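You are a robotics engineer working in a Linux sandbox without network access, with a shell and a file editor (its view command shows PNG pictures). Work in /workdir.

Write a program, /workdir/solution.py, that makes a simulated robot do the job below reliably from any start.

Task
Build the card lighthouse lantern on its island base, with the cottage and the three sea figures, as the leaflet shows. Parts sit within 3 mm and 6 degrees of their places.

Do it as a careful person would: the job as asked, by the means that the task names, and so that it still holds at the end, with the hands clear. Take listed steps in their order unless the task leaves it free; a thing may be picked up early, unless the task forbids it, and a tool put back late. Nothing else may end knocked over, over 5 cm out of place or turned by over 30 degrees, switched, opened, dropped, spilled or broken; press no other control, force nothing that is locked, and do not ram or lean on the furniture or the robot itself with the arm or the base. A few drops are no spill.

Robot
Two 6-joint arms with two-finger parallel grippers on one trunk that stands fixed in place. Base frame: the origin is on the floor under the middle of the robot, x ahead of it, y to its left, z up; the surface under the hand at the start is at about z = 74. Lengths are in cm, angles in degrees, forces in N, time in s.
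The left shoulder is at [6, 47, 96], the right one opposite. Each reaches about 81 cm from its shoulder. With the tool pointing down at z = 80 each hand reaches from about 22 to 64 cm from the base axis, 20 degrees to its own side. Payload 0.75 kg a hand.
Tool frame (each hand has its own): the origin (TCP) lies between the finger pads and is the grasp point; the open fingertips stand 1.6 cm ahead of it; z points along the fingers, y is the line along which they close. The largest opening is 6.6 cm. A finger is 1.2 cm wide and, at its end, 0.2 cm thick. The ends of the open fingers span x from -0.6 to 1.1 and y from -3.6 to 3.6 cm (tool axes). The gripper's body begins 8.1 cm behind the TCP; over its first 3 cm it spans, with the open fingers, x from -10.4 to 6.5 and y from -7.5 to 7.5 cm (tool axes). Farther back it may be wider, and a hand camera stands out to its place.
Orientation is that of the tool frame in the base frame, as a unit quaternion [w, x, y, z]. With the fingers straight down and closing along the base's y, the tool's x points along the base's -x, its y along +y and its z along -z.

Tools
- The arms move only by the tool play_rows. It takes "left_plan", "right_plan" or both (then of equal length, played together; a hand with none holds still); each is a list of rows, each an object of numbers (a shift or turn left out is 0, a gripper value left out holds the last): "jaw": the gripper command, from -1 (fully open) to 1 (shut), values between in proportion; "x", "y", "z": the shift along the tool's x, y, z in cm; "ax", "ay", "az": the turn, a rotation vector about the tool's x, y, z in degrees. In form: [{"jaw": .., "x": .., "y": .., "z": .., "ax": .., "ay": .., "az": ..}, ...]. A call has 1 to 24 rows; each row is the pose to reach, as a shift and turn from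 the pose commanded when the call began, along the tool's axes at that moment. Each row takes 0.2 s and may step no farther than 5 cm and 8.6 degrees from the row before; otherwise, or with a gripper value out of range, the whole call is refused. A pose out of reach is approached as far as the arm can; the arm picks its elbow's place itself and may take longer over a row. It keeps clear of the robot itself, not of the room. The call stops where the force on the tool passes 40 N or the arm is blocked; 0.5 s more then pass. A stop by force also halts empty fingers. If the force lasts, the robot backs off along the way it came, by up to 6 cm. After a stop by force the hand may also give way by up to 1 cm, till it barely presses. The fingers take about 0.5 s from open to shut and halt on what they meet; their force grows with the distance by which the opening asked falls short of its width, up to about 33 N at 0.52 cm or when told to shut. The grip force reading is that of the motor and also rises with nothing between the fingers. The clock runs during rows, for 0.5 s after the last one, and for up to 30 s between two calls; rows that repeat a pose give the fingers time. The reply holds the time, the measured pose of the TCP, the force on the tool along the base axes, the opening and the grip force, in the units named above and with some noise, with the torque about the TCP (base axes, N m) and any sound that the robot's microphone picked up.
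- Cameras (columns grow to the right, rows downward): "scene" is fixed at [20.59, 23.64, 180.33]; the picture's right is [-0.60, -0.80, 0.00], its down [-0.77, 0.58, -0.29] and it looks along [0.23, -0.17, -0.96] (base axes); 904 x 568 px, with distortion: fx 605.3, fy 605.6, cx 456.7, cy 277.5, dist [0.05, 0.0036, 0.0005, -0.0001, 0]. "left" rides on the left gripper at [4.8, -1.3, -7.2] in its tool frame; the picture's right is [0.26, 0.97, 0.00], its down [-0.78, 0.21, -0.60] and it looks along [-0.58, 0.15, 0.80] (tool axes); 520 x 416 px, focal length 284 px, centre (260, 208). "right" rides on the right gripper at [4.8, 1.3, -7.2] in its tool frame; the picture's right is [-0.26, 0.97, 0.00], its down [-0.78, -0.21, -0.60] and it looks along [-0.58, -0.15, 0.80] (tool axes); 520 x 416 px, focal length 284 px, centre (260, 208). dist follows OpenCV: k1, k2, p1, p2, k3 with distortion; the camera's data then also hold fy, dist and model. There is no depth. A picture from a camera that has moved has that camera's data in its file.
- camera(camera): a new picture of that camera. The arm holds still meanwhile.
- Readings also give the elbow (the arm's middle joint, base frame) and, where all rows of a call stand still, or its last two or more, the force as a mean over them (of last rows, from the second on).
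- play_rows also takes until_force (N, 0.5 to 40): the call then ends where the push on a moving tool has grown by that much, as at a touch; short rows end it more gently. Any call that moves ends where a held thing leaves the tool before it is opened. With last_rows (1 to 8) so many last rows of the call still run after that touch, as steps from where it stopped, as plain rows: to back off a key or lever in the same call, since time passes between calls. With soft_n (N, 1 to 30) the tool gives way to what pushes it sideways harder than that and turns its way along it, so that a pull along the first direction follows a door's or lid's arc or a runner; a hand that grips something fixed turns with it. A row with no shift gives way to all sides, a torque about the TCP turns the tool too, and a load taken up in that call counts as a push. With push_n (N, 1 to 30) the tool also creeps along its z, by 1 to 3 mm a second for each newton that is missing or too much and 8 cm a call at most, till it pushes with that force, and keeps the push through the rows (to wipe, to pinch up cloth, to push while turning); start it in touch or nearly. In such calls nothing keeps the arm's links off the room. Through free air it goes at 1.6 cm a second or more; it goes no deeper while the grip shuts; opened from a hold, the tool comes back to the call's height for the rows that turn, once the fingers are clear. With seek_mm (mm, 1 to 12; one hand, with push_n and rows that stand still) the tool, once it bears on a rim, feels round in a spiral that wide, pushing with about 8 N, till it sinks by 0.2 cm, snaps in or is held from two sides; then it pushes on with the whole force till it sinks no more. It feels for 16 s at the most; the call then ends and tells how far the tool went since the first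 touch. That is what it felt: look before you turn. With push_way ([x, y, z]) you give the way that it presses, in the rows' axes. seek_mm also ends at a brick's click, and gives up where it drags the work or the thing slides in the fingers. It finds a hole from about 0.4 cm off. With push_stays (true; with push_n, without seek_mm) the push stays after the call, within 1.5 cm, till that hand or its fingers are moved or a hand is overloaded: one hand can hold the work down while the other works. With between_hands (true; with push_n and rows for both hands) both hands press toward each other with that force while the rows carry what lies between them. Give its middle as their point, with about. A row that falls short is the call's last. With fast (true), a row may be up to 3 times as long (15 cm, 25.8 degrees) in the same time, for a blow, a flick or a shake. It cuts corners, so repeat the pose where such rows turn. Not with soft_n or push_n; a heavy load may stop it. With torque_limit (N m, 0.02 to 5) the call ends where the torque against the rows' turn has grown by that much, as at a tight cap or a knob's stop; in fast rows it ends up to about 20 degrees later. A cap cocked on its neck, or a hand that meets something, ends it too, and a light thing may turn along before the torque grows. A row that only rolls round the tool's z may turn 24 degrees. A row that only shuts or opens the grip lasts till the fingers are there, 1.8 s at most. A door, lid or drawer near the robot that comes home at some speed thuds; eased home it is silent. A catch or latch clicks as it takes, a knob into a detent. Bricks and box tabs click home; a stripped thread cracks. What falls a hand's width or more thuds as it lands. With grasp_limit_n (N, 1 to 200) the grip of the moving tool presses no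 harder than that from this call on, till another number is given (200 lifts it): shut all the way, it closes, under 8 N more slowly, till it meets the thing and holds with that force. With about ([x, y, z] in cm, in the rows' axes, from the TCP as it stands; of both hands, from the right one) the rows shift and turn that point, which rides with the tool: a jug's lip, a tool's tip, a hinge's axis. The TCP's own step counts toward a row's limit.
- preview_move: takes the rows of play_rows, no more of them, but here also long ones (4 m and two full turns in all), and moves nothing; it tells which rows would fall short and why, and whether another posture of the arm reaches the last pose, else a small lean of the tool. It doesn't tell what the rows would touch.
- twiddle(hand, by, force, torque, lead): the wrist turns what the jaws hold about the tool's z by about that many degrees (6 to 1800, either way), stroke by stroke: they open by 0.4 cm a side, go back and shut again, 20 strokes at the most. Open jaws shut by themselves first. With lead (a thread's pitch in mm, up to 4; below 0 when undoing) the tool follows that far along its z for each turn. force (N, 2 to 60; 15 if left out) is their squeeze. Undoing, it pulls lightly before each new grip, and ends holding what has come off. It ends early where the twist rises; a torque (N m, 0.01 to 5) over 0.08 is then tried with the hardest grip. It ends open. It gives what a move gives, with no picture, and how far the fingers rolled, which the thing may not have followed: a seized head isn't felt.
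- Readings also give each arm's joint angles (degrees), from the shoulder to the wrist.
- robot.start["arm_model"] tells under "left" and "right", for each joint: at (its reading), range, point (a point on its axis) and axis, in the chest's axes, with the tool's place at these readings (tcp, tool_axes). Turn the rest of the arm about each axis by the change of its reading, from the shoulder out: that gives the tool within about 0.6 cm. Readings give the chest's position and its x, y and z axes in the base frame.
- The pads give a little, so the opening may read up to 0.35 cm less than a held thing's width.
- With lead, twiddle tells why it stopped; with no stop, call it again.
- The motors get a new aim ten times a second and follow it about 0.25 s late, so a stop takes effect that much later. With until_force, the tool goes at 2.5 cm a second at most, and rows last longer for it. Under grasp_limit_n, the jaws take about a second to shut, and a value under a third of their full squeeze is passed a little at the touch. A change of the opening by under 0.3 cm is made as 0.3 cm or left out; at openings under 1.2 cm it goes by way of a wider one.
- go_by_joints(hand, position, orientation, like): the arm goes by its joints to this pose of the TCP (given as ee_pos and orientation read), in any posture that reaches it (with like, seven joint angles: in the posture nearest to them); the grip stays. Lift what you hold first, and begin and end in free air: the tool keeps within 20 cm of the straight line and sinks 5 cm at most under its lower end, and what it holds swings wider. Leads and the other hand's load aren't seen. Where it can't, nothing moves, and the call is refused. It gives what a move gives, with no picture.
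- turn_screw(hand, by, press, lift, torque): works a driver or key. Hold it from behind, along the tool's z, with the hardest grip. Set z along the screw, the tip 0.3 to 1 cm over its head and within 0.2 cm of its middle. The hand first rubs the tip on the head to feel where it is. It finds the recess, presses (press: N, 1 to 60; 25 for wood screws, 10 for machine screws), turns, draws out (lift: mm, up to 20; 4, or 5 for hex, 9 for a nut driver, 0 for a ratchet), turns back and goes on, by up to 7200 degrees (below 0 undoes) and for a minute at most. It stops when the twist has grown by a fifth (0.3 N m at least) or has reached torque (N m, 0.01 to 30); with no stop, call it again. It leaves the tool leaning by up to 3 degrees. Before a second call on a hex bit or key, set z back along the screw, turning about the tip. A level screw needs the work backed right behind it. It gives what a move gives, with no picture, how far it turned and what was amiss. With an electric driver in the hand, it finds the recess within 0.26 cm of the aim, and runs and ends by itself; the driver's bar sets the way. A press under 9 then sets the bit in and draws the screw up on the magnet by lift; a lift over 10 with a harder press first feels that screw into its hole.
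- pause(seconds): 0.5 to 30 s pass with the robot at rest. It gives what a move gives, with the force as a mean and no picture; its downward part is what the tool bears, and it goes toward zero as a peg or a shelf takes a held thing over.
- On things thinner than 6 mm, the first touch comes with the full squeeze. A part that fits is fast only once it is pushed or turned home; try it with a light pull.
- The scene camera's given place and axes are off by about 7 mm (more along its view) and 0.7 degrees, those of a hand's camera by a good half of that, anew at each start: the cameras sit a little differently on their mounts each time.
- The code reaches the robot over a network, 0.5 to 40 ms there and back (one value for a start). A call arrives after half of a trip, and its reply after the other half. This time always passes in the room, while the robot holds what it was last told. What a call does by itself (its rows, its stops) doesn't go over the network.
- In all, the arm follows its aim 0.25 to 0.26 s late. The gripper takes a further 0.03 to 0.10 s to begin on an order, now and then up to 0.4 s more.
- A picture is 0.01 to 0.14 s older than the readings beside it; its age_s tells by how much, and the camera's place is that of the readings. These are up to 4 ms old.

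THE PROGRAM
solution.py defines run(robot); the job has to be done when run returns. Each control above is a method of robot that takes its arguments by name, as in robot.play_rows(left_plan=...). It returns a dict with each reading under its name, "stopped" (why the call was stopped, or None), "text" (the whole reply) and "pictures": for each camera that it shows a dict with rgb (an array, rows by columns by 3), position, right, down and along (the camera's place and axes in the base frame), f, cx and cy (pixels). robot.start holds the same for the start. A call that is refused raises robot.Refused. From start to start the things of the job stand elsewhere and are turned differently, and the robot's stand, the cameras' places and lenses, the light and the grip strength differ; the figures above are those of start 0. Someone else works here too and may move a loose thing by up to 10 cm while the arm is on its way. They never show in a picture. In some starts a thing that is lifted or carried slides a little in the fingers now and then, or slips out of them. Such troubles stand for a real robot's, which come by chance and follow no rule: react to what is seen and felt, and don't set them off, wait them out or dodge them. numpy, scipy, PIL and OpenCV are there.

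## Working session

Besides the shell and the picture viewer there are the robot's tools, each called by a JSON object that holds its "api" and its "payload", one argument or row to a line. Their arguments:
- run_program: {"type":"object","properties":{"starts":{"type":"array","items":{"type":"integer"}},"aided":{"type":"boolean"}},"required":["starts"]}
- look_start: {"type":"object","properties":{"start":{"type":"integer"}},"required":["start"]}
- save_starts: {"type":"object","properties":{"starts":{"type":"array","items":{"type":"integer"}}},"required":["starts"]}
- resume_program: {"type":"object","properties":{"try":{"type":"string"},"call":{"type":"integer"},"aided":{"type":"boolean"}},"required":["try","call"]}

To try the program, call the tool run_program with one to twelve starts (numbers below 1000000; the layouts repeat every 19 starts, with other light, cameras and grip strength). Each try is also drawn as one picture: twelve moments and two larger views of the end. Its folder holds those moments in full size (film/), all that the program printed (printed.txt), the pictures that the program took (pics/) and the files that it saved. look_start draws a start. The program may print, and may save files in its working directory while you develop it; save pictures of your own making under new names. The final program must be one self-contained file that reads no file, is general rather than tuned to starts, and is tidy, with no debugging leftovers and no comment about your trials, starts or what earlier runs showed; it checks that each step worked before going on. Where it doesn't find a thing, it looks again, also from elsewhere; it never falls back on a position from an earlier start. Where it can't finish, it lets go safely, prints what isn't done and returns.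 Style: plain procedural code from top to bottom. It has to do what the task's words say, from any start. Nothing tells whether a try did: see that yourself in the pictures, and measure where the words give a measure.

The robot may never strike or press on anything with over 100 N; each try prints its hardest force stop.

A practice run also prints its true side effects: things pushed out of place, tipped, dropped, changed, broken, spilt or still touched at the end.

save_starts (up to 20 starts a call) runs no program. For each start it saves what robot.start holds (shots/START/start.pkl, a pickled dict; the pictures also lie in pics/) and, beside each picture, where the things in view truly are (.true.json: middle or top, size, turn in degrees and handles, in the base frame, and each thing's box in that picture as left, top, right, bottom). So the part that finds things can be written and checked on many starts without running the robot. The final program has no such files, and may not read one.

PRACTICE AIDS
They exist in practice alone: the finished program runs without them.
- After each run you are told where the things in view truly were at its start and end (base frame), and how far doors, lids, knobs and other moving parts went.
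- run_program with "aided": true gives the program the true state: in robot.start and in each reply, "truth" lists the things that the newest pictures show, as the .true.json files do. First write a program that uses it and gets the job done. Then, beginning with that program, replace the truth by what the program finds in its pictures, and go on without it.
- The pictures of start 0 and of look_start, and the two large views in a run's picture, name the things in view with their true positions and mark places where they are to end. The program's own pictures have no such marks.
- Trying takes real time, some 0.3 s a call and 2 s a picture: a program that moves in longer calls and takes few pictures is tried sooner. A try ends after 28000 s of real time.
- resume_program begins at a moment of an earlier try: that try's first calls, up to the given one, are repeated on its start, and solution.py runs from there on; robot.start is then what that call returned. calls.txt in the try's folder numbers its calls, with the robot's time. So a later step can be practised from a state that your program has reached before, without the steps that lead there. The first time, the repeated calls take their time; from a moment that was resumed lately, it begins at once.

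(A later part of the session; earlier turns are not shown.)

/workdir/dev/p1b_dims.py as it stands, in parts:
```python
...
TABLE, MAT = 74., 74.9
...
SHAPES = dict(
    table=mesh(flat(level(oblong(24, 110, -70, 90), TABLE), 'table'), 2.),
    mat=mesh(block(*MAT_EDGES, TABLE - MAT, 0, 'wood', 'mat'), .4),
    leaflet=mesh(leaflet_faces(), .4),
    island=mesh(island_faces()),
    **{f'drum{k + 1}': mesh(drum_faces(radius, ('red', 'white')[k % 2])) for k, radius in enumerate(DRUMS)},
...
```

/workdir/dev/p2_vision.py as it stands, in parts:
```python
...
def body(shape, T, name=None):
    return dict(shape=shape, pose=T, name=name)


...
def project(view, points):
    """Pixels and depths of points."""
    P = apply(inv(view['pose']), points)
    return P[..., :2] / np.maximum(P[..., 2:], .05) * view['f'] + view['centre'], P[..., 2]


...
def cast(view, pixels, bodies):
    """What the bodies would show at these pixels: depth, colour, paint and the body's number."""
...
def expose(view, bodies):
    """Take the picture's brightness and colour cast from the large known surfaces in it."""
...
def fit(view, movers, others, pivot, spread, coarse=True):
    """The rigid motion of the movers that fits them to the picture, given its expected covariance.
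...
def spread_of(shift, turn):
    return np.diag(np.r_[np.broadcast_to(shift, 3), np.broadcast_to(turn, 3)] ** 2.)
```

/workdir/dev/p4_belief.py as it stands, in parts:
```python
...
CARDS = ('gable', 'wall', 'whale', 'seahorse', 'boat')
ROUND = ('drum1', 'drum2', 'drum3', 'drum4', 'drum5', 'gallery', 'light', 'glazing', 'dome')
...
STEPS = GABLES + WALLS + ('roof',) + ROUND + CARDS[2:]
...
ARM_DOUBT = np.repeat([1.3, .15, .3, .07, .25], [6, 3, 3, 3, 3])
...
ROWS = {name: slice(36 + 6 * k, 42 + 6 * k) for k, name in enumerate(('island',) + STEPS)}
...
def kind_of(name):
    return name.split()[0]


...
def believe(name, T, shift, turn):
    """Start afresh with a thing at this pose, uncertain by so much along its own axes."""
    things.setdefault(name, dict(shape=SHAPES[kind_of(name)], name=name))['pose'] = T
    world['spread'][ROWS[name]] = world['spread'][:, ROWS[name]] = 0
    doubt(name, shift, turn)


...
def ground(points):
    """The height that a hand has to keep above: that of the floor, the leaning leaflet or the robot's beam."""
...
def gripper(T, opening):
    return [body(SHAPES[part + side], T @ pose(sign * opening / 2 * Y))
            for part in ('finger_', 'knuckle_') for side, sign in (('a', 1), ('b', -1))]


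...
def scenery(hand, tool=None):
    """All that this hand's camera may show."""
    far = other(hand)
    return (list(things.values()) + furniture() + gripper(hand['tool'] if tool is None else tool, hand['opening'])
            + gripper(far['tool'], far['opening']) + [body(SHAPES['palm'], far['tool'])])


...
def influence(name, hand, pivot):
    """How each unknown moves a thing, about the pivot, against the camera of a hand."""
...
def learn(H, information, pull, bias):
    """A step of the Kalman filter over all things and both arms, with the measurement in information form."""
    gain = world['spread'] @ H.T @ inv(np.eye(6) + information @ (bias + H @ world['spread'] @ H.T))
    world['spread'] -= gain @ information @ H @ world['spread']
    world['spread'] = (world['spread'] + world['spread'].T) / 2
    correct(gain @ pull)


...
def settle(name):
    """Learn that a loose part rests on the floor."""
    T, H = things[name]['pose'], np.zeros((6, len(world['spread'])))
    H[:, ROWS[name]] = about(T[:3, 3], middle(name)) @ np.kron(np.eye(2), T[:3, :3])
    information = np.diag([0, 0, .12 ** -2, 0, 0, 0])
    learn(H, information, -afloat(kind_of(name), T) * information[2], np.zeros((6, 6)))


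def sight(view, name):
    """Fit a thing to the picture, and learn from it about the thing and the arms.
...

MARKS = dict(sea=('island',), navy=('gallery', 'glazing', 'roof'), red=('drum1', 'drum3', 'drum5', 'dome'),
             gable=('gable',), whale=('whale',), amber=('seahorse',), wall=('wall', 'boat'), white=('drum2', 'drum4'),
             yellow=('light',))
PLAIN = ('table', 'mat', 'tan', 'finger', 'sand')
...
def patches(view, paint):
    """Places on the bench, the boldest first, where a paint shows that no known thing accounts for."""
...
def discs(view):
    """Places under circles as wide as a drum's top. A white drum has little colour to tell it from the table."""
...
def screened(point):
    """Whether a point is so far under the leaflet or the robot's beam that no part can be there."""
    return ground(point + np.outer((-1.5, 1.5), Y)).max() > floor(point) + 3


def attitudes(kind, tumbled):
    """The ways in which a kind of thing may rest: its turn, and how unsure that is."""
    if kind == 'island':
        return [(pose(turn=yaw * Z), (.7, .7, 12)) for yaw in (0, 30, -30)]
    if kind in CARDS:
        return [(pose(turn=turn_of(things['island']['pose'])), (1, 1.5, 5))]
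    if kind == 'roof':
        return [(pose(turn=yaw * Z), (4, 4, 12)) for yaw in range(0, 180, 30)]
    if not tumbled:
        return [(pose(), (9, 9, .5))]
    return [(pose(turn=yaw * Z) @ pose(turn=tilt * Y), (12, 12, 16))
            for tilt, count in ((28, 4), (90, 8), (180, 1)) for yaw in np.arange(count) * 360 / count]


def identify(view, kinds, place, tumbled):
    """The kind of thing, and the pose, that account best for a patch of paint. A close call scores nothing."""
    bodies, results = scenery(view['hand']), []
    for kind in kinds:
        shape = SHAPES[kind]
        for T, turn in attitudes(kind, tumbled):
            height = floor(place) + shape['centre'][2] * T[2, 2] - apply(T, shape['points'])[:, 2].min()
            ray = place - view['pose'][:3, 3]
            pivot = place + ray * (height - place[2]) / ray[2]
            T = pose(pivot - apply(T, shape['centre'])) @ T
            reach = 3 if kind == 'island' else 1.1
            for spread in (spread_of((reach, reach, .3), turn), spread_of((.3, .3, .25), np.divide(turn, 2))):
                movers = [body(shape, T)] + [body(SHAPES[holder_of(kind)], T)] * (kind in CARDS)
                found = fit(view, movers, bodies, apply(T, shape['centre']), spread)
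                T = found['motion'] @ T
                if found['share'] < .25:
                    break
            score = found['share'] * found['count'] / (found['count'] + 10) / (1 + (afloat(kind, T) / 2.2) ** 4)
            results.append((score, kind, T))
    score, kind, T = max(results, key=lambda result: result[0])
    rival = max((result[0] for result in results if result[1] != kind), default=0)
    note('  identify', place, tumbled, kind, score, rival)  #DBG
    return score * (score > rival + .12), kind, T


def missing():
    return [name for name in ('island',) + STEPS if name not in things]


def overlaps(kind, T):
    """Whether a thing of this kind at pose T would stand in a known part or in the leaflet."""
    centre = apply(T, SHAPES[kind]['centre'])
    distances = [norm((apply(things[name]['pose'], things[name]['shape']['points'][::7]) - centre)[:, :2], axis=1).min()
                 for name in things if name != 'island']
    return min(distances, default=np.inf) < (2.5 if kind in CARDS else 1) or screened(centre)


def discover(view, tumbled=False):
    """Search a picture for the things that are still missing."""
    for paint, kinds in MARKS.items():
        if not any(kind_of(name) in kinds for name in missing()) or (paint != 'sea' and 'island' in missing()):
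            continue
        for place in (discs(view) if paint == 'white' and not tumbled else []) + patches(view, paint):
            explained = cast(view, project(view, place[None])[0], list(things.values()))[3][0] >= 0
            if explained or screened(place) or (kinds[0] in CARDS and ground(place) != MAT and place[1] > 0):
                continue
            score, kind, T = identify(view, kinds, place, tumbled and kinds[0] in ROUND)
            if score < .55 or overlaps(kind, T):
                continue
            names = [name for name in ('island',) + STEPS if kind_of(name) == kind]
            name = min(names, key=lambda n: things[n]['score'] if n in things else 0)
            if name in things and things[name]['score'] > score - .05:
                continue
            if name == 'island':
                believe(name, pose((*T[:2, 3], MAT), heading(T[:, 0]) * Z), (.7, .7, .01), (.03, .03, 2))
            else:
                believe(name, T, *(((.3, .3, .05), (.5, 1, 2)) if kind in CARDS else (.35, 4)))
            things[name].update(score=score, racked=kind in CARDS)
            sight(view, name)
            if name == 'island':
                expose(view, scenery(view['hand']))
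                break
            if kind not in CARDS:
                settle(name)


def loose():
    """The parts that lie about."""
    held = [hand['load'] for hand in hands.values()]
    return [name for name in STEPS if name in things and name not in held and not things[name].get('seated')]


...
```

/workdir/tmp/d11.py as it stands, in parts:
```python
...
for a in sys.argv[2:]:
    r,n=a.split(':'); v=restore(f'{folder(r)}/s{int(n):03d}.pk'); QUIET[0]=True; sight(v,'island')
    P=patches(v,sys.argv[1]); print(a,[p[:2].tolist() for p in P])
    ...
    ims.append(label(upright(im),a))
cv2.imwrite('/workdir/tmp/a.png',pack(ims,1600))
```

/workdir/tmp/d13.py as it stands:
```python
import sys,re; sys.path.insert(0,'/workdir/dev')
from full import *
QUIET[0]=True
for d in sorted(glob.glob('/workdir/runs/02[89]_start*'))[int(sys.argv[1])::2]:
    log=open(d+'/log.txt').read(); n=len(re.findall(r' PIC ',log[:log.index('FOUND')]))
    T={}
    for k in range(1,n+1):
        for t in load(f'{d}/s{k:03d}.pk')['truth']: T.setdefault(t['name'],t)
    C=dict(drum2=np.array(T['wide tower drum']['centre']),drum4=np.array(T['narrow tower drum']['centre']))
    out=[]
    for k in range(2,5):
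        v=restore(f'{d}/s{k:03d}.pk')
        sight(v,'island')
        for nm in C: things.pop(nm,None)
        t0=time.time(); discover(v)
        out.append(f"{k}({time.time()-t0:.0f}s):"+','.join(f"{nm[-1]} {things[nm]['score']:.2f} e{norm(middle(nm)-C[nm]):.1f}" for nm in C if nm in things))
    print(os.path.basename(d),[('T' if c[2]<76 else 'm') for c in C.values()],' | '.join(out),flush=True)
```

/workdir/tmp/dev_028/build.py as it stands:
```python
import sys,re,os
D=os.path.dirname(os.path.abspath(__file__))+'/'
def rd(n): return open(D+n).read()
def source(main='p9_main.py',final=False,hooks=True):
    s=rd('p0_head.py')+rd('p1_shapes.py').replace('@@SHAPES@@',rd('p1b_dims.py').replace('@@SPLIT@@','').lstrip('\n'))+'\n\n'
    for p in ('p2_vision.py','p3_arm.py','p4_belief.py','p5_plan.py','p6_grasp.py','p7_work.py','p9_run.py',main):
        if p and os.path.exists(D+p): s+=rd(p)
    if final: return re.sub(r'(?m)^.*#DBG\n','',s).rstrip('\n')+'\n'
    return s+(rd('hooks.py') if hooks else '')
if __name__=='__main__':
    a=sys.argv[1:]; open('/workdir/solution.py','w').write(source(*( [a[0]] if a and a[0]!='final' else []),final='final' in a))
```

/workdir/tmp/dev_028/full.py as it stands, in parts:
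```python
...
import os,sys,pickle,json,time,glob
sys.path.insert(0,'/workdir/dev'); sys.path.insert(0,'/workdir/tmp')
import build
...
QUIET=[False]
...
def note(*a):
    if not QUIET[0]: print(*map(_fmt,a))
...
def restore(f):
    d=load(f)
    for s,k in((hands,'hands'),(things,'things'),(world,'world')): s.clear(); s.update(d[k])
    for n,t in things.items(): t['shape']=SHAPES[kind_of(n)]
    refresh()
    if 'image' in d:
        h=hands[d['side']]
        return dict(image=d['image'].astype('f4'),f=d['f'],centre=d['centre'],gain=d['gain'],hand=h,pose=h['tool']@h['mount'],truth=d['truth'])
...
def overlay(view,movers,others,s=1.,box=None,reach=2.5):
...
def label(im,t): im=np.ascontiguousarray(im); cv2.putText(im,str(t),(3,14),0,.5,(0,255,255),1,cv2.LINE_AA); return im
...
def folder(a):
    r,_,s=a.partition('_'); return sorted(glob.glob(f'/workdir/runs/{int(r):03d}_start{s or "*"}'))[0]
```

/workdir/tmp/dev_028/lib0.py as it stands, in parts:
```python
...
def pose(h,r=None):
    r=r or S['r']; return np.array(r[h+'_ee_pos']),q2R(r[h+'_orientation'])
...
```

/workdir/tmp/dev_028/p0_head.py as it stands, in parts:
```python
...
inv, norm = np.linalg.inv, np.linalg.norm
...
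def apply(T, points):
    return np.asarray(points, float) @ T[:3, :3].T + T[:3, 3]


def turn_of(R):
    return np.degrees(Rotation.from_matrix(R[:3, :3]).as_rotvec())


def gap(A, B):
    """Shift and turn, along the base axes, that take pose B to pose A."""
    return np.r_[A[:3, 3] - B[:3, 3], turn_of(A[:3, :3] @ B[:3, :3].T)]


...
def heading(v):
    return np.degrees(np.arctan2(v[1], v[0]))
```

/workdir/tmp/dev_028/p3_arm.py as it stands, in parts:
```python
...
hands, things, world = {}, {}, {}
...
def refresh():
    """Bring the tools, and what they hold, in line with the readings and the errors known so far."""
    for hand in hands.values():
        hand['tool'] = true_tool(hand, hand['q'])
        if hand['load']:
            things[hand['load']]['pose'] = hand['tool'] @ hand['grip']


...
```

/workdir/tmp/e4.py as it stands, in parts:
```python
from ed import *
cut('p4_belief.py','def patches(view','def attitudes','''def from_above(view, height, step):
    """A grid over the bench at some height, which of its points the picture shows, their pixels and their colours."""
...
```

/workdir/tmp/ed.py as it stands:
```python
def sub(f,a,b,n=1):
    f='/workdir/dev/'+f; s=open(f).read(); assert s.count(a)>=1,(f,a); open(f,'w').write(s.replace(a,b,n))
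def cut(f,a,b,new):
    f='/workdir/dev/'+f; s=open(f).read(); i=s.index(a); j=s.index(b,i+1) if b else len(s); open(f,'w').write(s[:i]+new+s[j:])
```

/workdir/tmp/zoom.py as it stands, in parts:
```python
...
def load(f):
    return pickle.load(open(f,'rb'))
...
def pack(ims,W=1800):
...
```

```bash
cd /workdir; export OMP_NUM_THREADS=1; sed -i "s/^        sight(v,'island')/        if 'island' not in things: out.append('no island'); continue\n        sight(v,'island')/" tmp/d13.py; (python tmp/d13.py 0 > tmp/o0.txt & python tmp/d13.py 1 > tmp/o1.txt; wait); cat tmp/o0.txt tmp/o1.txt; grep -E "identify.* island" runs/02[89]_start*/log.txt | cut -c6-120
```

```text
028_start26 ['m', 'm'] 2(15s):2 0.94 e0.5,4 0.92 e0.6 | 3(10s):2 0.96 e0.6 | 4(7s):
028_start33 ['T', 'm'] 2(6s):4 0.92 e0.8 | 3(10s): | 4(8s):2 0.86 e0.6
028_start35 ['T', 'm'] 2(10s):4 0.92 e0.3 | 3(5s):4 0.84 e0.3 | 4(2s):2 0.91 e0.6
028_start38 ['m', 'm'] 2(13s):2 0.95 e0.3,4 0.93 e0.2 | 3(8s):2 0.87 e0.2 | 4(5s):
028_start42 ['T', 'T'] 2(12s):4 0.86 e0.9 | 3(7s):2 0.82 e0.8,4 0.66 e0.8 | 4(6s):2 0.89 e0.7
029_start40 ['m', 'T'] 2(15s):2 0.94 e0.4 | 3(8s):2 0.95 e0.4 | 4(5s):2 0.92 e0.4,4 0.88 e0.6
029_start44 ['T', 'T'] no island | 3(4s):4 0.91 e0.1 | 4(9s):4 0.87 e0.1
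029_start48 ['m', 'm'] 2(9s):2 0.95 e0.7,4 0.94 e0.9 | 3(9s):2 0.93 e0.5,4 0.91 e0.7 | 4(10s):4 0.93 e0.7
029_start50 ['m', 'T'] no island | no island | no island
029_start56 ['T', 'm'] 2(14s):4 0.89 e0.1 | 3(12s):4 0.83 e0.0 | 4(17s):
028_start27 ['m', 'm'] no island | 3(11s):2 0.87 e0.1 | 4(9s):2 0.95 e0.2
028_start34 ['T', 'm'] 2(8s):4 0.93 e0.3 | 3(7s):2 0.85 e0.1,4 0.95 e0.3 | 4(21s):2 0.92 e0.2
028_start36 ['m', 'm'] 2(10s):2 0.91 e0.4,4 0.91 e0.2 | 3(6s):4 0.92 e0.2 | 4(3s):
028_start39 ['T', 'm'] 2(9s):4 0.92 e0.6 | 3(8s):2 0.56 e0.3 | 4(4s):
028_start43 ['m', 'm'] 2(15s):2 0.94 e0.2,4 0.95 e0.2 | 3(3s): | 4(2s):
029_start41 ['m', 'T'] 2(10s):2 0.95 e0.2 | 3(4s): | 4(16s):4 0.90 e0.2
029_start47 ['T', 'm'] 2(9s):2 0.90 e0.3,4 0.90 e0.2 | 3(8s):2 0.66 e0.2 | 4(3s):
029_start49 ['m', 'm'] 2(23s):2 0.91 e0.3,4 0.95 e0.4 | 3(28s):2 0.91 e0.3,4 0.96 e0.4 | 4(3s):
029_start52 ['T', 'm'] 2(5s):4 0.94 e0.6 | 3(9s):2 0.91 e0.6 | 4(5s):2 0.90 e0.6
029_start61 ['T', 'T'] no island | 3(13s):2 0.84 e0.7,4 0.69 e0.6 | 4(23s):2 0.89 e0.5
028_start26/log.txt:5|6|19   identify [47.75 4.50 76.70] False island 0.80 0
028_start27/log.txt:5|5|21   identify [49.00 10.25 76.70] False island 0.44 0
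028_start27/log.txt:5|5|34   identify [48.75 -1.75 76.70] False island 0.44 0
028_start27/log.txt:7|12|54   identify [47.75 6.75 76.70] False island 0.55 0
028_start27/log.txt:7|12|64   identify [47.25 -5.25 76.70] False island 0.56 0
028_start33/log.txt:5|5|26   identify [48.50 4.25 76.70] False island 0.78 0
028_start34/log.txt:5|5|14   identify [47.50 4.50 76.70] False island 0.78 0
028_start35/log.txt:5|6|14   identify [48.00 6.50 76.70] False island 0.67 0
028_start36/log.txt:5|5|17   identify [48.50 6.50 76.70] False island 0.67 0
028_start38/log.txt:5|6|25   identify [48.50 8.25 76.70] False island 0.82 0
028_start39/log.txt:5|6|16   identify [48.25 3.75 76.70] False island 0.79 0
028_start42/log.txt:5|5|10   identify [46.00 2.00 76.70] False island 0.73 0
028_start43/log.txt:5|6|20   identify [49.00 5.00 76.70] False island 0.79 0
029_start40/log.txt:5|6|25   identify [47.75 5.00 76.70] False island 0.75 0
029_start41/log.txt:5|5|25   identify [48.50 5.75 76.70] False island 0.80 0
029_start44/log.txt:5|5|7   identify [45.25 4.50 76.70] False island 0.17 0
029_start44/log.txt:7|8|20   identify [42.75 -1.00 76.70] False island 0.72 0
029_start47/log.txt:5|5|21   identify [48.50 5.50 76.70] False island 0.79 0
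029_start48/log.txt:5|6|28   identify [48.75 4.00 76.70] False island 0.79 0
029_start49/log.txt:5|5|11   identify [43.50 9.50 76.70] False island 0.82 0
029_start50/log.txt:5|5|7   identify [51.00 -4.25 76.70] False island 0.16 0
029_start50/log.txt:7|8|20   identify [50.25 -6.00 76.70] False island 0.48 0
029_start50/log.txt:9|16|33   identify [58.25 36.75 76.70] False island 0.02 0
029_start50/log.txt:11|21|45   identify [60.75 40.25 76.70] False island 0.03 0
029_start50/log.txt:11|21|54   identify [72.50 42.75 76.70] False island 0.06 0
029_start50/log.txt:11|21|64   identify [51.00 47.25 76.70] False island 0.03 0
029_start50/log.txt:11|21|74   identify [68.75 31.25 76.70] False island 0.05 0
029_start50/log.txt:11|21|84   identify [56.50 29.00 76.70] False island 0.02 0
029_start50/log.txt:14|34|107   identify [48.50 -16.25 76.70] False island 0.48 0
029_start50/log.txt:14|34|115   identify [47.75 -4.25 76.70] False island 0.08 0
029_start50/log.txt:16|41|130   identify [47.00 -7.25 76.70] False island 0.45 0
029_start50/log.txt:20|52|142   identify [65.00 -30.75 76.70] False island 0.07 0
029_start50/log.txt:20|52|151   identify [48.75 -22.75 76.70] False island 0.60 0
029_start52/log.txt:5|5|9   identify [48.50 3.75 76.70] False island 0.81 0
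029_start56/log.txt:5|6|22   identify [43.75 6.50 76.70] False island 0.79 0
029_start61/log.txt:5|6|17   identify [46.75 2.50 76.70] False island 0.09 0
029_start61/log.txt:7|9|41   identify [44.75 -2.50 76.70] False island 0.72 0
```

```bash
cd /workdir; export OMP_NUM_THREADS=1; cat > tmp/d14.py <<'E'
import sys,re; sys.path.insert(0,'/workdir/dev')
from full import *
ims=[]
for a in sys.argv[1:]:
    r,n=a.split(':'); I=load(folder(r)+'/end.pk')['things']['island']['pose']
    v=restore(f'{folder(r)}/s{int(n):03d}.pk'); things.pop('island',None); QUIET[0]=True
    P=patches(v,'sea'); res=[identify(v,('island',),p,False) for p in P[:2]]
    print(a,'true',I[:2,3],[(p[:2],round(s,2),T[:3,3],turn_of(T)) for p,(s,k,T) in zip(P,res)])
    B=scenery(v['hand']); T=I
    for sp in (spread_of((1.1,1.1,.5),(1.5,1.5,3)),spread_of((.3,.3,.25),1)):
        f=fit(v,[body(SHAPES['island'],T)],B,apply(T,SHAPES['island']['centre']),sp); T=f['motion']@T
    print('   from truth',f['share'],f['count'],T[:3,3],turn_of(T))
    s,k,T0=max(res,key=lambda r:r[0])
    ims.append(label(overlay(v,[body(SHAPES['island'],T0)],B),a))
cv2.imwrite('/workdir/tmp/a.png',pack(ims,1600))
E
python tmp/d14.py 29_50:1 29_50:2 29_50:5 29_50:6 29_50:8 28_27:1 28_27:2 29_44:1 29_61:1
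```

```text
29_50:1 true [ 51.82 -11.78] [(array([51.  , -4.25]), np.float64(0.16), array([ 50.65, -12.21,  74.96]), array([ -0.01,  -0.07, -33.17]))]
   from truth 0.7658655396301899 154 [ 52.4  -13.74  77.07] [-4.3  -0.14  0.39]
29_50:2 true [ 51.82 -11.78] [(array([50.25, -6.  ]), np.float64(0.48), array([ 54.03, -14.49,  75.81]), array([-0.5 , -0.9 ,  3.73]))]
   from truth 0.7607231787963505 274 [ 52.57 -13.65  77.25] [-4.25 -0.05  0.77]
29_50:5 true [ 51.82 -11.78] [(array([ 48.5 , -16.25]), np.float64(0.48), array([ 53.61, -12.65,  75.09]), array([-2.34, -1.18,  4.63])), (array([47.75, -4.25]), np.float64(0.0), array([53.03, -7.06, 74.89]), array([-0.01, -0.03,  5.5 ]))]
   from truth 0.6036991808456399 255 [ 53.6  -12.64  75.27] [-4.32 -2.92  3.77]
29_50:6 true [ 51.82 -11.78] [(array([47.  , -7.25]), np.float64(0.45), array([ 54.13, -11.04,  74.95]), array([-0.33, -0.99,  6.95]))]
   from truth 0.5451695017158946 136 [ 53.68 -11.29  75.6 ] [-2.92 -3.12  4.99]
29_50:8 true [ 51.82 -11.78] [(array([ 65.  , -30.75]), np.float64(0.0), array([ 71.12, -31.36,  74.94]), array([ 0.02,  0.13, 11.71])), (array([ 48.75, -22.75]), np.float64(0.6), array([ 50.97, -13.83,  73.88]), array([0.26, 0.4 , 6.19]))]
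   from truth 0.8447402071278063 247 [ 51.33 -13.87  72.8 ] [-5.57 -0.39  4.02]
28_27:1 true [52.62  3.17] [(array([49.  , 10.25]), np.float64(0.44), array([53.48,  4.58, 74.03]), array([ 4.59, -0.82, -2.57])), (array([48.75, -1.75]), np.float64(0.44), array([53.48,  4.58, 74.03]), array([ 4.64, -0.88, -2.57]))]
   from truth 0.8422504367923389 351 [53.53  4.64 74.14] [ 5.53 -3.09 -2.21]
28_27:2 true [52.62  3.17] [(array([47.75,  6.75]), np.float64(0.55), array([53.34,  3.97, 74.3 ]), array([ 3.16, -2.16, -4.59])), (array([47.25, -5.25]), np.float64(0.56), array([53.06,  4.23, 74.47]), array([ 3.09, -0.73, -4.55]))]
   from truth 0.776609892491136 207 [53.2   3.99 74.52] [ 5.02 -3.43 -2.84]
29_44:1 true [47.35 -7.06] [(array([45.25,  4.5 ]), np.float64(0.17), array([44.26, -3.66, 75.08]), array([  0.2 ,  -0.07, -36.23]))]
   from truth 0.7683146467673415 201 [47.65 -6.42 74.3 ] [ 1.83 -1.11 -1.42]
29_61:1 true [47.69 -6.93] [(array([46.75,  2.5 ]), np.float64(0.0), array([44.89, -4.35, 74.9 ]), array([  0.02,   0.04, -44.97]))]
   from truth 0.8475334580024589 218 [48.3  -8.03 75.99] [-2.2  -0.96  1.53]
```

View /workdir/tmp/a.png

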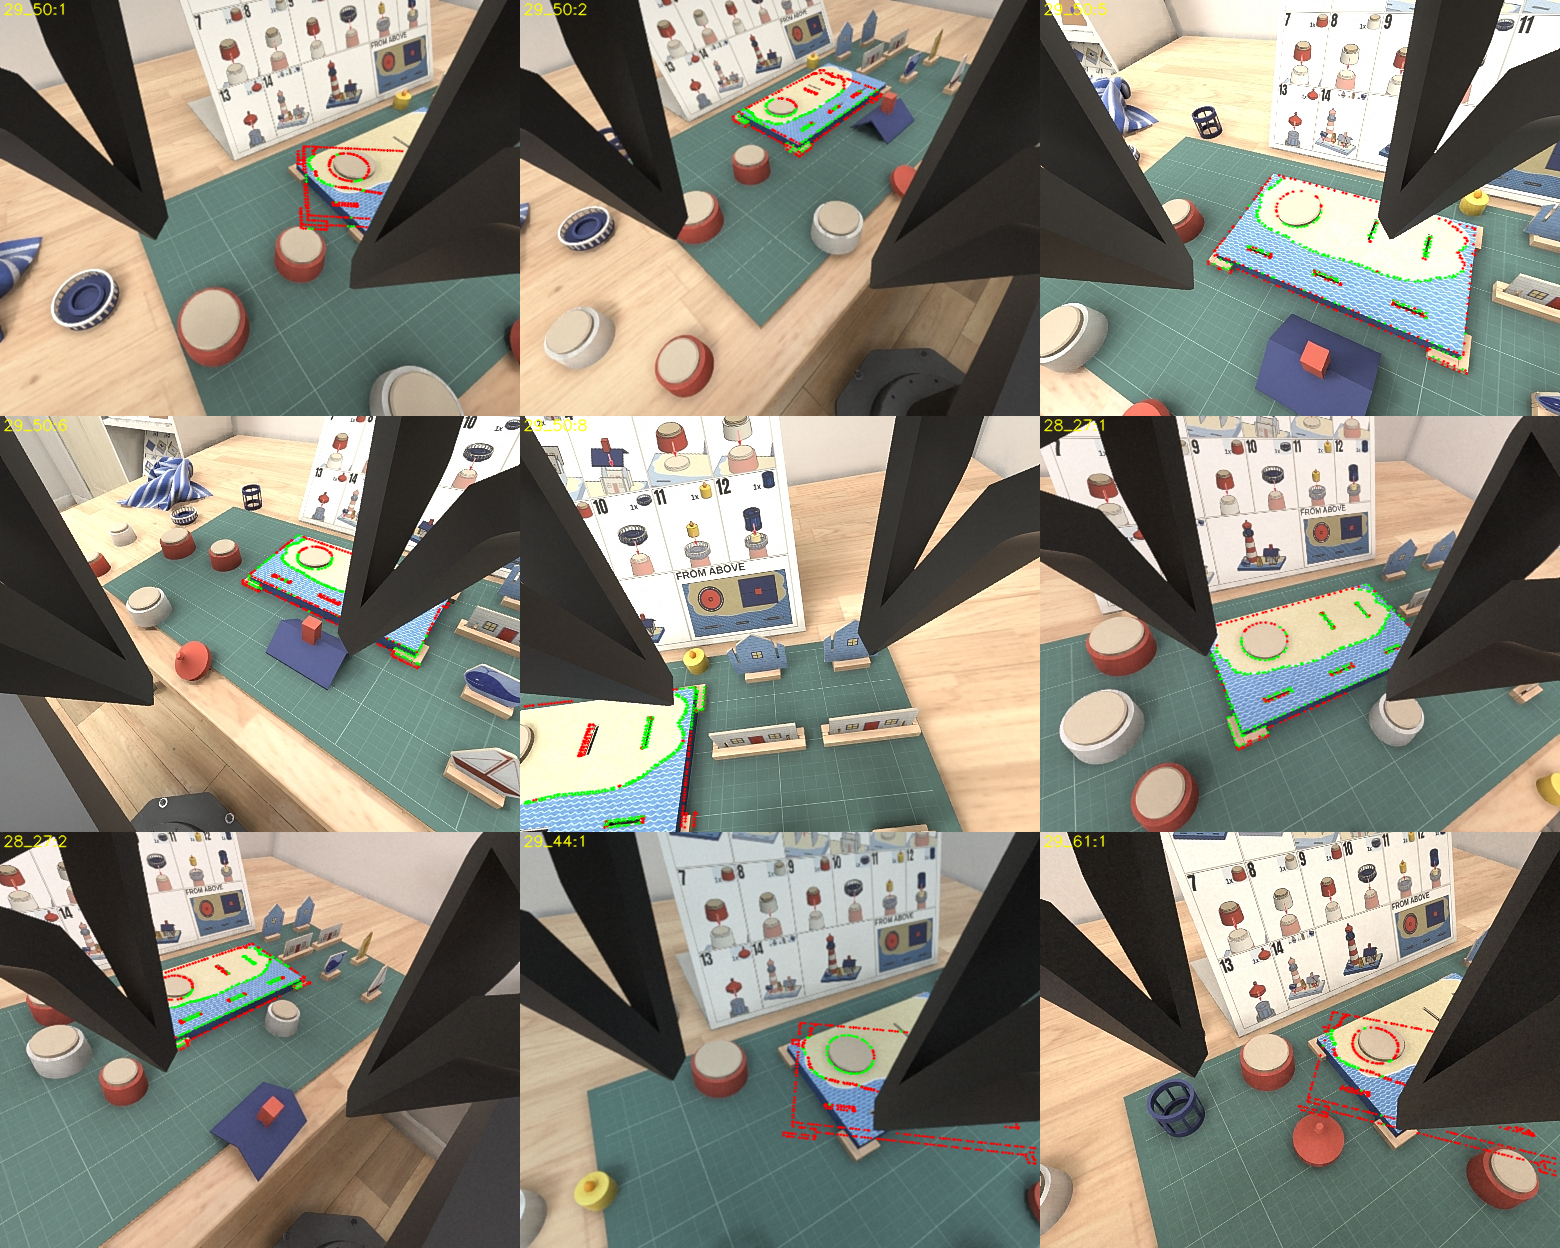

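```bash
cd /workdir/dev; cat > ../tmp/e5.py <<'E'
from ed import *
sub('p4_belief.py',"""    if kind == 'island':
        return [(pose(turn=yaw * Z), (.7, .7, 12)) for yaw in (0, 30, -30)]
""","")
sub('p4_belief.py',"""            reach = 3 if kind == 'island' else 1.1
            for spread in (spread_of((reach, reach, .3), turn), spread_of""","""            for spread in (spread_of((1.1, 1.1, .3), turn), spread_of""")
sub('p4_belief.py',"MARKS = dict(sea=('island',), navy=('gallery', 'glazing', 'roof'), red=('drum1', 'drum3', 'drum5', 'dome'),\n             gable=('gable',), whale=('whale',), amber=('seahorse',), wall=('wall', 'boat'), white=('drum2', 'drum4'),\n             yellow=('light',))",
"MARKS = dict(navy=('gallery', 'glazing', 'roof'), red=('drum1', 'drum3', 'drum5', 'dome'), gable=('gable',),\n             whale=('whale',), amber=('seahorse',), wall=('wall', 'boat'), white=('drum2', 'drum4'), yellow=('light',))")
cut('p4_belief.py','def discover(view','def loose()','''def find_island(view):
    """Fit the island and its mat to a patch of sea. Their misfit with the level bench shows the arm's errors."""
    hand, results = view['hand'], []
    others = gripper(hand['tool'], hand['opening']) + [body(SHAPES['table'], pose(-5 * Z))]
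    for place in patches(view, 'sea')[:2]:
        for yaw, along in ((0, 0), (0, 6), (0, -6), (30, 0), (-30, 0)):
            T = pose((*place[:2], MAT), yaw * Z) @ pose((3, along, 0))
            for shift, turn in (((3, 3, .6), (1.5, 1.5, 12)), (1, 3), (.4, 1.5)):
                found = fit(view, [body(SHAPES[kind], T) for kind in ('island', 'mat')], others, T[:3, 3],
                            spread_of(shift, turn))
                T = found['motion'] @ T
                if found['share'] < .2:
                    break
            results.append((found['share'] * found['count'] / (found['count'] + 30), T))
    score, T = max(results, key=lambda result: result[0], default=(0, None))
    note('  island', [round(r[0], 2) for r in results])  #DBG
    if score > .55:
        believe('island', pose((*T[:2, 3], MAT), heading(T[:, 0]) * Z), (3, 3, .01), (.03, .03, 6))
        things['island']['score'], information = score, inv(spread_of(.2, .7))
        learn(influence('island', hand, things['island']['pose'][:3, 3]), information,
              information @ gap(T, things['island']['pose']), np.zeros((6, 6)))
        sight(view, 'island')
        expose(view, scenery(hand))


def discover(view, tumbled=False):
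    """Search a picture for the things that are still missing."""
    if 'island' not in things:
        find_island(view)
    for paint, kinds in MARKS.items():
        if 'island' not in things or not any(kind_of(name) in kinds for name in missing()):
            continue
        for place in (discs(view) if paint == 'white' and not tumbled else []) + patches(view, paint):
            explained = cast(view, project(view, place[None])[0], list(things.values()))[3][0] >= 0
            if explained or screened(place) or (kinds[0] in CARDS and ground(place) != MAT and place[1] > 0):
                continue
            score, kind, T = identify(view, kinds, place, tumbled and kinds[0] in ROUND)
            if score < .55 or overlaps(kind, T):
                continue
            names = [name for name in STEPS if kind_of(name) == kind]
            name = min(names, key=lambda n: things[n]['score'] if n in things else 0)
            if name in things and things[name]['score'] > score - .05:
                continue
            believe(name, T, *(((.3, .3, .05), (.5, 1, 2)) if kind in CARDS else (.35, 4)))
            things[name].update(score=score, racked=kind in CARDS)
            sight(view, name)
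            if kind not in CARDS:
                settle(name)


''')
E
cp p4_belief.py ../tmp/p4_before_island.py; PYTHONPATH=../tmp python ../tmp/e5.py; cd ..; export OMP_NUM_THREADS=1; cat > tmp/d15.py <<'E'
import sys,re; sys.path.insert(0,'/workdir/dev')
from full import *
import full
for d in sorted(glob.glob('/workdir/runs/02[89]_start*'))[int(sys.argv[1])::2]:
    E=load(d+'/end.pk'); T={}
    for k in range(1,8):
        for t in load(f'{d}/s{k:03d}.pk')['truth']: T.setdefault(t['name'],[]).append(t['centre'])
    g=min(map(tuple,T['cottage gable'])); I=np.array(g[:2])+(-7.93,28.55)
    for k in (1,2,5,6):
        v=restore(f'{d}/s{k:03d}.pk'); things.clear(); world['spread'][:]=0
        for s,h in hands.items(): h['error']=np.zeros(18); world['spread'][ROWS[s],ROWS[s]]=np.diag(ARM_DOUBT**2)
        refresh(); v['pose']=v['hand']['tool']@v['hand']['mount']; expose(v,scenery(v['hand']))
        L=[]; full.note=lambda *a: L.append(a)
        t0=time.time(); find_island(v)
        print(os.path.basename(d)[1:],k,f'{time.time()-t0:.0f}s',[float(x) for x in L[0][1]],*(('sight %.2f'%L[1][3],things['island']['pose'][:2,3]-I,'%.1f'%heading(things['island']['pose'][:,0])) if things else ('MISSED',)),flush=True)
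E
(timeout 570 python tmp/d15.py 0 > tmp/o0.txt & timeout 570 python tmp/d15.py 1 > tmp/o1.txt; wait); cat tmp/o0.txt tmp/o1.txt
```

```text
28_start26 1 12s [0.91, 0.23, 0.91, 0.26, 0.91, 0.02, 0.03, 0.02, 0.01, 0.02] sight 0.98 [-1.13 -0.49] -3.6
28_start26 2 15s [0.83, 0.34, 0.82, 0.82, 0.82, 0.83, 0.83, 0.83, 0.83, 0.83] sight 0.88 [-1.78 -1.25] -3.5
28_start26 5 17s [0.84, 0.84, 0.21, 0.86, 0.85, 0.85, 0.24, 0.86, 0.29, 0.85] sight 0.90 [ 0.33 -0.73] 2.0
28_start26 6 16s [0.84, 0.26, 0.82, 0.27, 0.83, 0.82, 0.84, 0.35, 0.83, 0.84] sight 0.89 [-0.13 -0.52] 1.6
28_start33 1 8s [0.87, 0.24, 0.87, 0.25, 0.87] sight 0.93 [-1.21 -0.68] -1.9
28_start33 2 18s [0.79, 0.79, 0.79, 0.8, 0.8, 0.36, 0.28, 0.8, 0.33, 0.79] sight 0.85 [-1.36 -1.24] -1.9
28_start33 5 20s [0.89, 0.88, 0.28, 0.88, 0.25, 0.89, 0.23, 0.89, 0.25, 0.89] sight 0.95 [-0.97  0.09] 0.8
28_start33 6 18s [0.85, 0.86, 0.67, 0.86, 0.84, 0.85, 0.82, 0.84, 0.85, 0.85] sight 0.93 [-1.01  0.5 ] 0.6
28_start35 1 10s [0.87, 0.24, 0.88, 0.23, 0.88] sight 0.94 [-0.31 -0.69] -1.7
28_start35 2 17s [0.8, 0.81, 0.79, 0.81, 0.79, 0.79, 0.8, 0.29, 0.79, 0.8] sight 0.86 [-0.58 -0.88] -1.7
28_start35 5 19s [0.85, 0.86, 0.85, 0.86, 0.85, 0.85, 0.2, 0.86, 0.25, 0.86] sight 0.92 [-1.33  0.5 ] 2.5
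28_start35 6 18s [0.79, 0.32, 0.79, 0.79, 0.79, 0.79, 0.79, 0.79, 0.79, 0.79] sight 0.87 [-1.59  1.16] 2.3
28_start38 1 18s [0.87, 0.24, 0.88, 0.88, 0.88, 0.87, 0.88, 0.25, 0.87, 0.87] sight 0.95 [-0.43 -0.25] 0.1
28_start38 2 18s [0.78, 0.78, 0.79, 0.78, 0.77, 0.78, 0.77, 0.21, 0.77, 0.77] sight 0.88 [-0.63 -0.19] 0.2
28_start38 5 15s [0.83, 0.83, 0.24, 0.84, 0.18, 0.1, 0.05, 0.1, 0.12, 0.05] sight 0.90 [-0.62 -0.11] -0.8
28_start38 6 16s [0.81, 0.82, 0.33, 0.82, 0.83, 0.82, 0.81, 0.82, 0.82, 0.82] sight 0.90 [-0.48 -0.2 ] -0.7
28_start42 1 7s [0.86, 0.12, 0.86, 0.1, 0.86] sight 0.94 [-0.07  0.33] 1.8
28_start42 2 17s [0.85, 0.84, 0.85, 0.85, 0.85, 0.85, 0.85, 0.85, 0.84, 0.85] sight 0.92 [0.16 0.64] 1.7
28_start42 5 10s [0.73, 0.73, 0.19, 0.74, 0.74] sight 0.81 [ 0.35 -0.43] 0.3
28_start42 6 0s [] MISSED
29_start40 1 16s [0.85, 0.24, 0.85, 0.84, 0.85, 0.85, 0.85, 0.14, 0.86, 0.84] sight 0.91 [ 0.09 -0.5 ] -1.5
29_start40 2 15s [0.78, 0.38, 0.79, 0.79, 0.79, 0.8, 0.8, 0.24, 0.82, 0.81] sight 0.85 [-0.22 -0.73] -1.4
29_start40 5 17s [0.78, 0.75, 0.23, 0.78, 0.77, 0.78, 0.11, 0.75, 0.22, 0.76] sight 0.84 [-0.8  -0.37] -1.9
29_start40 6 16s [0.73, 0.2, 0.72, 0.25, 0.72, 0.72, 0.73, 0.3, 0.72, 0.38] sight 0.77 [-0.48 -0.62] -2.1
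29_start44 1 7s [0.13, 0.08, 0.87, 0.13, 0.87] sight 0.94 [-0.21 -0.65] -0.4
29_start44 2 16s [0.83, 0.82, 0.81, 0.82, 0.83, 0.83, 0.83, 0.14, 0.82, 0.82] sight 0.88 [-0.33 -0.66] -0.4
29_start44 5 20s [0.88, 0.88, 0.88, 0.87, 0.88, 0.87, 0.19, 0.88, 0.19, 0.87] sight 0.93 [-0.72  0.16] -0.4
29_start44 6 16s [0.74, 0.27, 0.74, 0.26, 0.75, 0.74, 0.75, 0.11, 0.74, 0.26] sight 0.84 [-0.82  0.13] -0.7
29_start48 1 19s [0.88, 0.23, 0.88, 0.88, 0.88, 0.87, 0.87, 0.87, 0.88, 0.88] sight 0.94 [0.48 1.07] 2.6
29_start48 2 16s [0.86, 0.85, 0.85, 0.85, 0.85, 0.84, 0.85, 0.86, 0.85, 0.85] sight 0.93 [0.83 1.53] 2.8
29_start48 5 18s [0.85, 0.85, 0.27, 0.85, 0.84, 0.85, 0.26, 0.85, 0.27, 0.86] sight 0.92 [-0.33 -0.05] 3.4
29_start48 6 18s [0.84, 0.83, 0.82, 0.83, 0.83, 0.82, 0.82, 0.44, 0.82, 0.84] sight 0.89 [-0.89  0.78] 3.0
29_start50 1 7s [0.86, 0.1, 0.86, 0.86, 0.86] sight 0.94 [-0.7  0.6] -0.7
29_start50 2 7s [0.79, 0.26, 0.78, 0.14, 0.79] sight 0.87 [-0.8   0.29] -0.5
29_start50 5 18s [0.7, 0.67, 0.67, 0.67, 0.69, 0.2, 0.09, 0.7, 0.18, 0.21] sight 0.77 [-0.51  1.55] 1.7
29_start50 6 11s [0.67, 0.29, 0.66, 0.28, 0.66] sight 0.75 [-0.71  1.8 ] 1.5
29_start56 1 12s [0.89, 0.14, 0.89, 0.2, 0.9, 0.03, 0.03, 0.02, 0.02, 0.02] sight 0.95 [0.77 0.73] 1.2
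29_start56 2 18s [0.85, 0.86, 0.17, 0.85, 0.86, 0.86, 0.85, 0.84, 0.85, 0.86] sight 0.91 [0.82 0.96] 1.2
29_start56 5 11s [0.84, 0.86, 0.2, 0.84, 0.21] sight 0.92 [-0.32  0.25] -0.2
28_start27 1 17s [0.85, 0.25, 0.86, 0.86, 0.86, 0.86, 0.86, 0.29, 0.86, 0.87] sight 0.93 [-0.28 -1.3 ] 0.2
28_start27 2 14s [0.75, 0.75, 0.75, 0.75, 0.76, 0.3, 0.75, 0.16, 0.05, 0.75] sight 0.84 [-0.22 -0.78] 0.8
28_start27 5 12s [0.87, 0.86, 0.24, 0.86, 0.23, 0.06, 0.05, 0.06, 0.05, 0.04] sight 0.93 [-0.39  0.93] 1.1
28_start27 6 15s [0.87, 0.86, 0.85, 0.84, 0.84, 0.84, 0.86, 0.86, 0.85, 0.85] sight 0.91 [-0.78  0.85] 1.2
28_start34 1 17s [0.86, 0.2, 0.85, 0.84, 0.85, 0.85, 0.84, 0.26, 0.84, 0.85] sight 0.90 [0.82 0.82] 0.5
28_start34 2 17s [0.81, 0.79, 0.79, 0.8, 0.82, 0.79, 0.81, 0.79, 0.78, 0.79] sight 0.87 [0.74 0.79] 0.6
28_start34 5 23s [0.88, 0.89, 0.89, 0.89, 0.89, 0.89, 0.18, 0.89, 0.23, 0.89] sight 0.95 [-1.45  0.81] 2.5
28_start34 6 16s [0.84, 0.84, 0.84, 0.84, 0.83, 0.84, 0.25, 0.83, 0.32, 0.83] sight 0.91 [-1.75  1.49] 2.3
28_start36 1 7s [0.8, 0.11, 0.79, 0.14, 0.8] sight 0.85 [-0.97 -1.07] -2.5
28_start36 2 18s [0.76, 0.33, 0.76, 0.76, 0.75, 0.75, 0.77, 0.27, 0.78, 0.76] sight 0.84 [-1.26 -1.57] -2.5
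28_start36 5 19s [0.82, 0.84, 0.84, 0.83, 0.83, 0.84, 0.24, 0.84, 0.24, 0.84] sight 0.89 [ 1.16 -0.29] -2.5
28_start36 6 16s [0.8, 0.81, 0.8, 0.82, 0.81, 0.81, 0.26, 0.81, 0.22, 0.81] sight 0.86 [ 1.44 -0.96] -2.7
28_start39 1 19s [0.86, 0.21, 0.86, 0.22, 0.87, 0.86, 0.86, 0.21, 0.86, 0.86] sight 0.92 [-0.75 -0.25] -1.4
28_start39 2 17s [0.84, 0.31, 0.83, 0.83, 0.83, 0.83, 0.83, 0.83, 0.83, 0.84] sight 0.91 [-0.88 -0.67] -1.3
28_start39 5 20s [0.87, 0.87, 0.87, 0.87, 0.87, 0.87, 0.24, 0.87, 0.23, 0.87] sight 0.93 [0.09 0.17] 0.5
28_start39 6 16s [0.77, 0.28, 0.77, 0.78, 0.77, 0.77, 0.77, 0.76, 0.75, 0.77] sight 0.84 [0.04 0.3 ] 0.4
28_start43 1 9s [0.85, 0.23, 0.85, 0.22, 0.85] sight 0.92 [-0.43 -0.2 ] 0.1
28_start43 2 17s [0.79, 0.8, 0.79, 0.8, 0.79, 0.78, 0.79, 0.27, 0.79, 0.79] sight 0.89 [-0.58 -0.22] 0.0
28_start43 5 19s [0.85, 0.85, 0.26, 0.85, 0.86, 0.86, 0.22, 0.86, 0.85, 0.85] sight 0.91 [-0.44  0.  ] 0.6
28_start43 6 16s [0.79, 0.78, 0.38, 0.78, 0.78, 0.79, 0.3, 0.79, 0.3, 0.79] sight 0.85 [-0.42  0.28] 0.3
29_start41 1 8s [0.89, 0.13, 0.89, 0.89, 0.9] sight 0.96 [0.48 0.46] 0.7
29_start41 2 16s [0.82, 0.31, 0.81, 0.82, 0.81, 0.83, 0.81, 0.82, 0.82, 0.81] sight 0.87 [0.38 0.9 ] 1.3
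29_start41 5 18s [0.87, 0.86, 0.87, 0.87, 0.87, 0.87, 0.24, 0.87, 0.26, 0.87] sight 0.92 [-0.41  0.35] 0.4
29_start41 6 18s [0.84, 0.82, 0.83, 0.82, 0.83, 0.83, 0.27, 0.82, 0.29, 0.83] sight 0.89 [-0.83  0.26] 0.5
29_start47 1 9s [0.86, 0.21, 0.86, 0.2, 0.86] sight 0.92 [0.62 0.81] 1.2
29_start47 2 18s [0.8, 0.8, 0.79, 0.79, 0.8, 0.79, 0.79, 0.28, 0.79, 0.8] sight 0.85 [0.52 1.14] 1.4
29_start47 5 19s [0.89, 0.9, 0.89, 0.9, 0.9, 0.9, 0.27, 0.89, 0.26, 0.89] sight 0.95 [-0.07  0.13] 0.8
29_start47 6 18s [0.81, 0.8, 0.38, 0.81, 0.81, 0.81, 0.27, 0.81, 0.27, 0.8] sight 0.87 [-0.35  0.08] 0.5
29_start49 1 11s [0.88, 0.22, 0.89, 0.88, 0.89, 0.02, 0.03, 0.03, 0.01, 0.02] sight 0.94 [-1.63 -1.19] -4.9
29_start49 2 17s [0.85, 0.85, 0.86, 0.85, 0.85, 0.86, 0.85, 0.27, 0.86, 0.85] sight 0.91 [-2.29 -2.3 ] -4.6
29_start49 5 18s [0.84, 0.83, 0.2, 0.83, 0.23, 0.83, 0.3, 0.83, 0.84, 0.83] sight 0.90 [-1.09  0.15] 3.0
29_start49 6 17s [0.82, 0.81, 0.82, 0.83, 0.81, 0.82, 0.29, 0.81, 0.33, 0.82] sight 0.89 [-1.24  0.99] 3.0
29_start52 1 18s [0.88, 0.25, 0.88, 0.88, 0.88, 0.88, 0.88, 0.19, 0.88, 0.88] sight 0.94 [-1.13 -0.82] -1.7
29_start52 2 16s [0.87, 0.36, 0.87, 0.87, 0.86, 0.87, 0.87, 0.32, 0.87, 0.87] sight 0.93 [-1.3  -1.28] -1.7
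```

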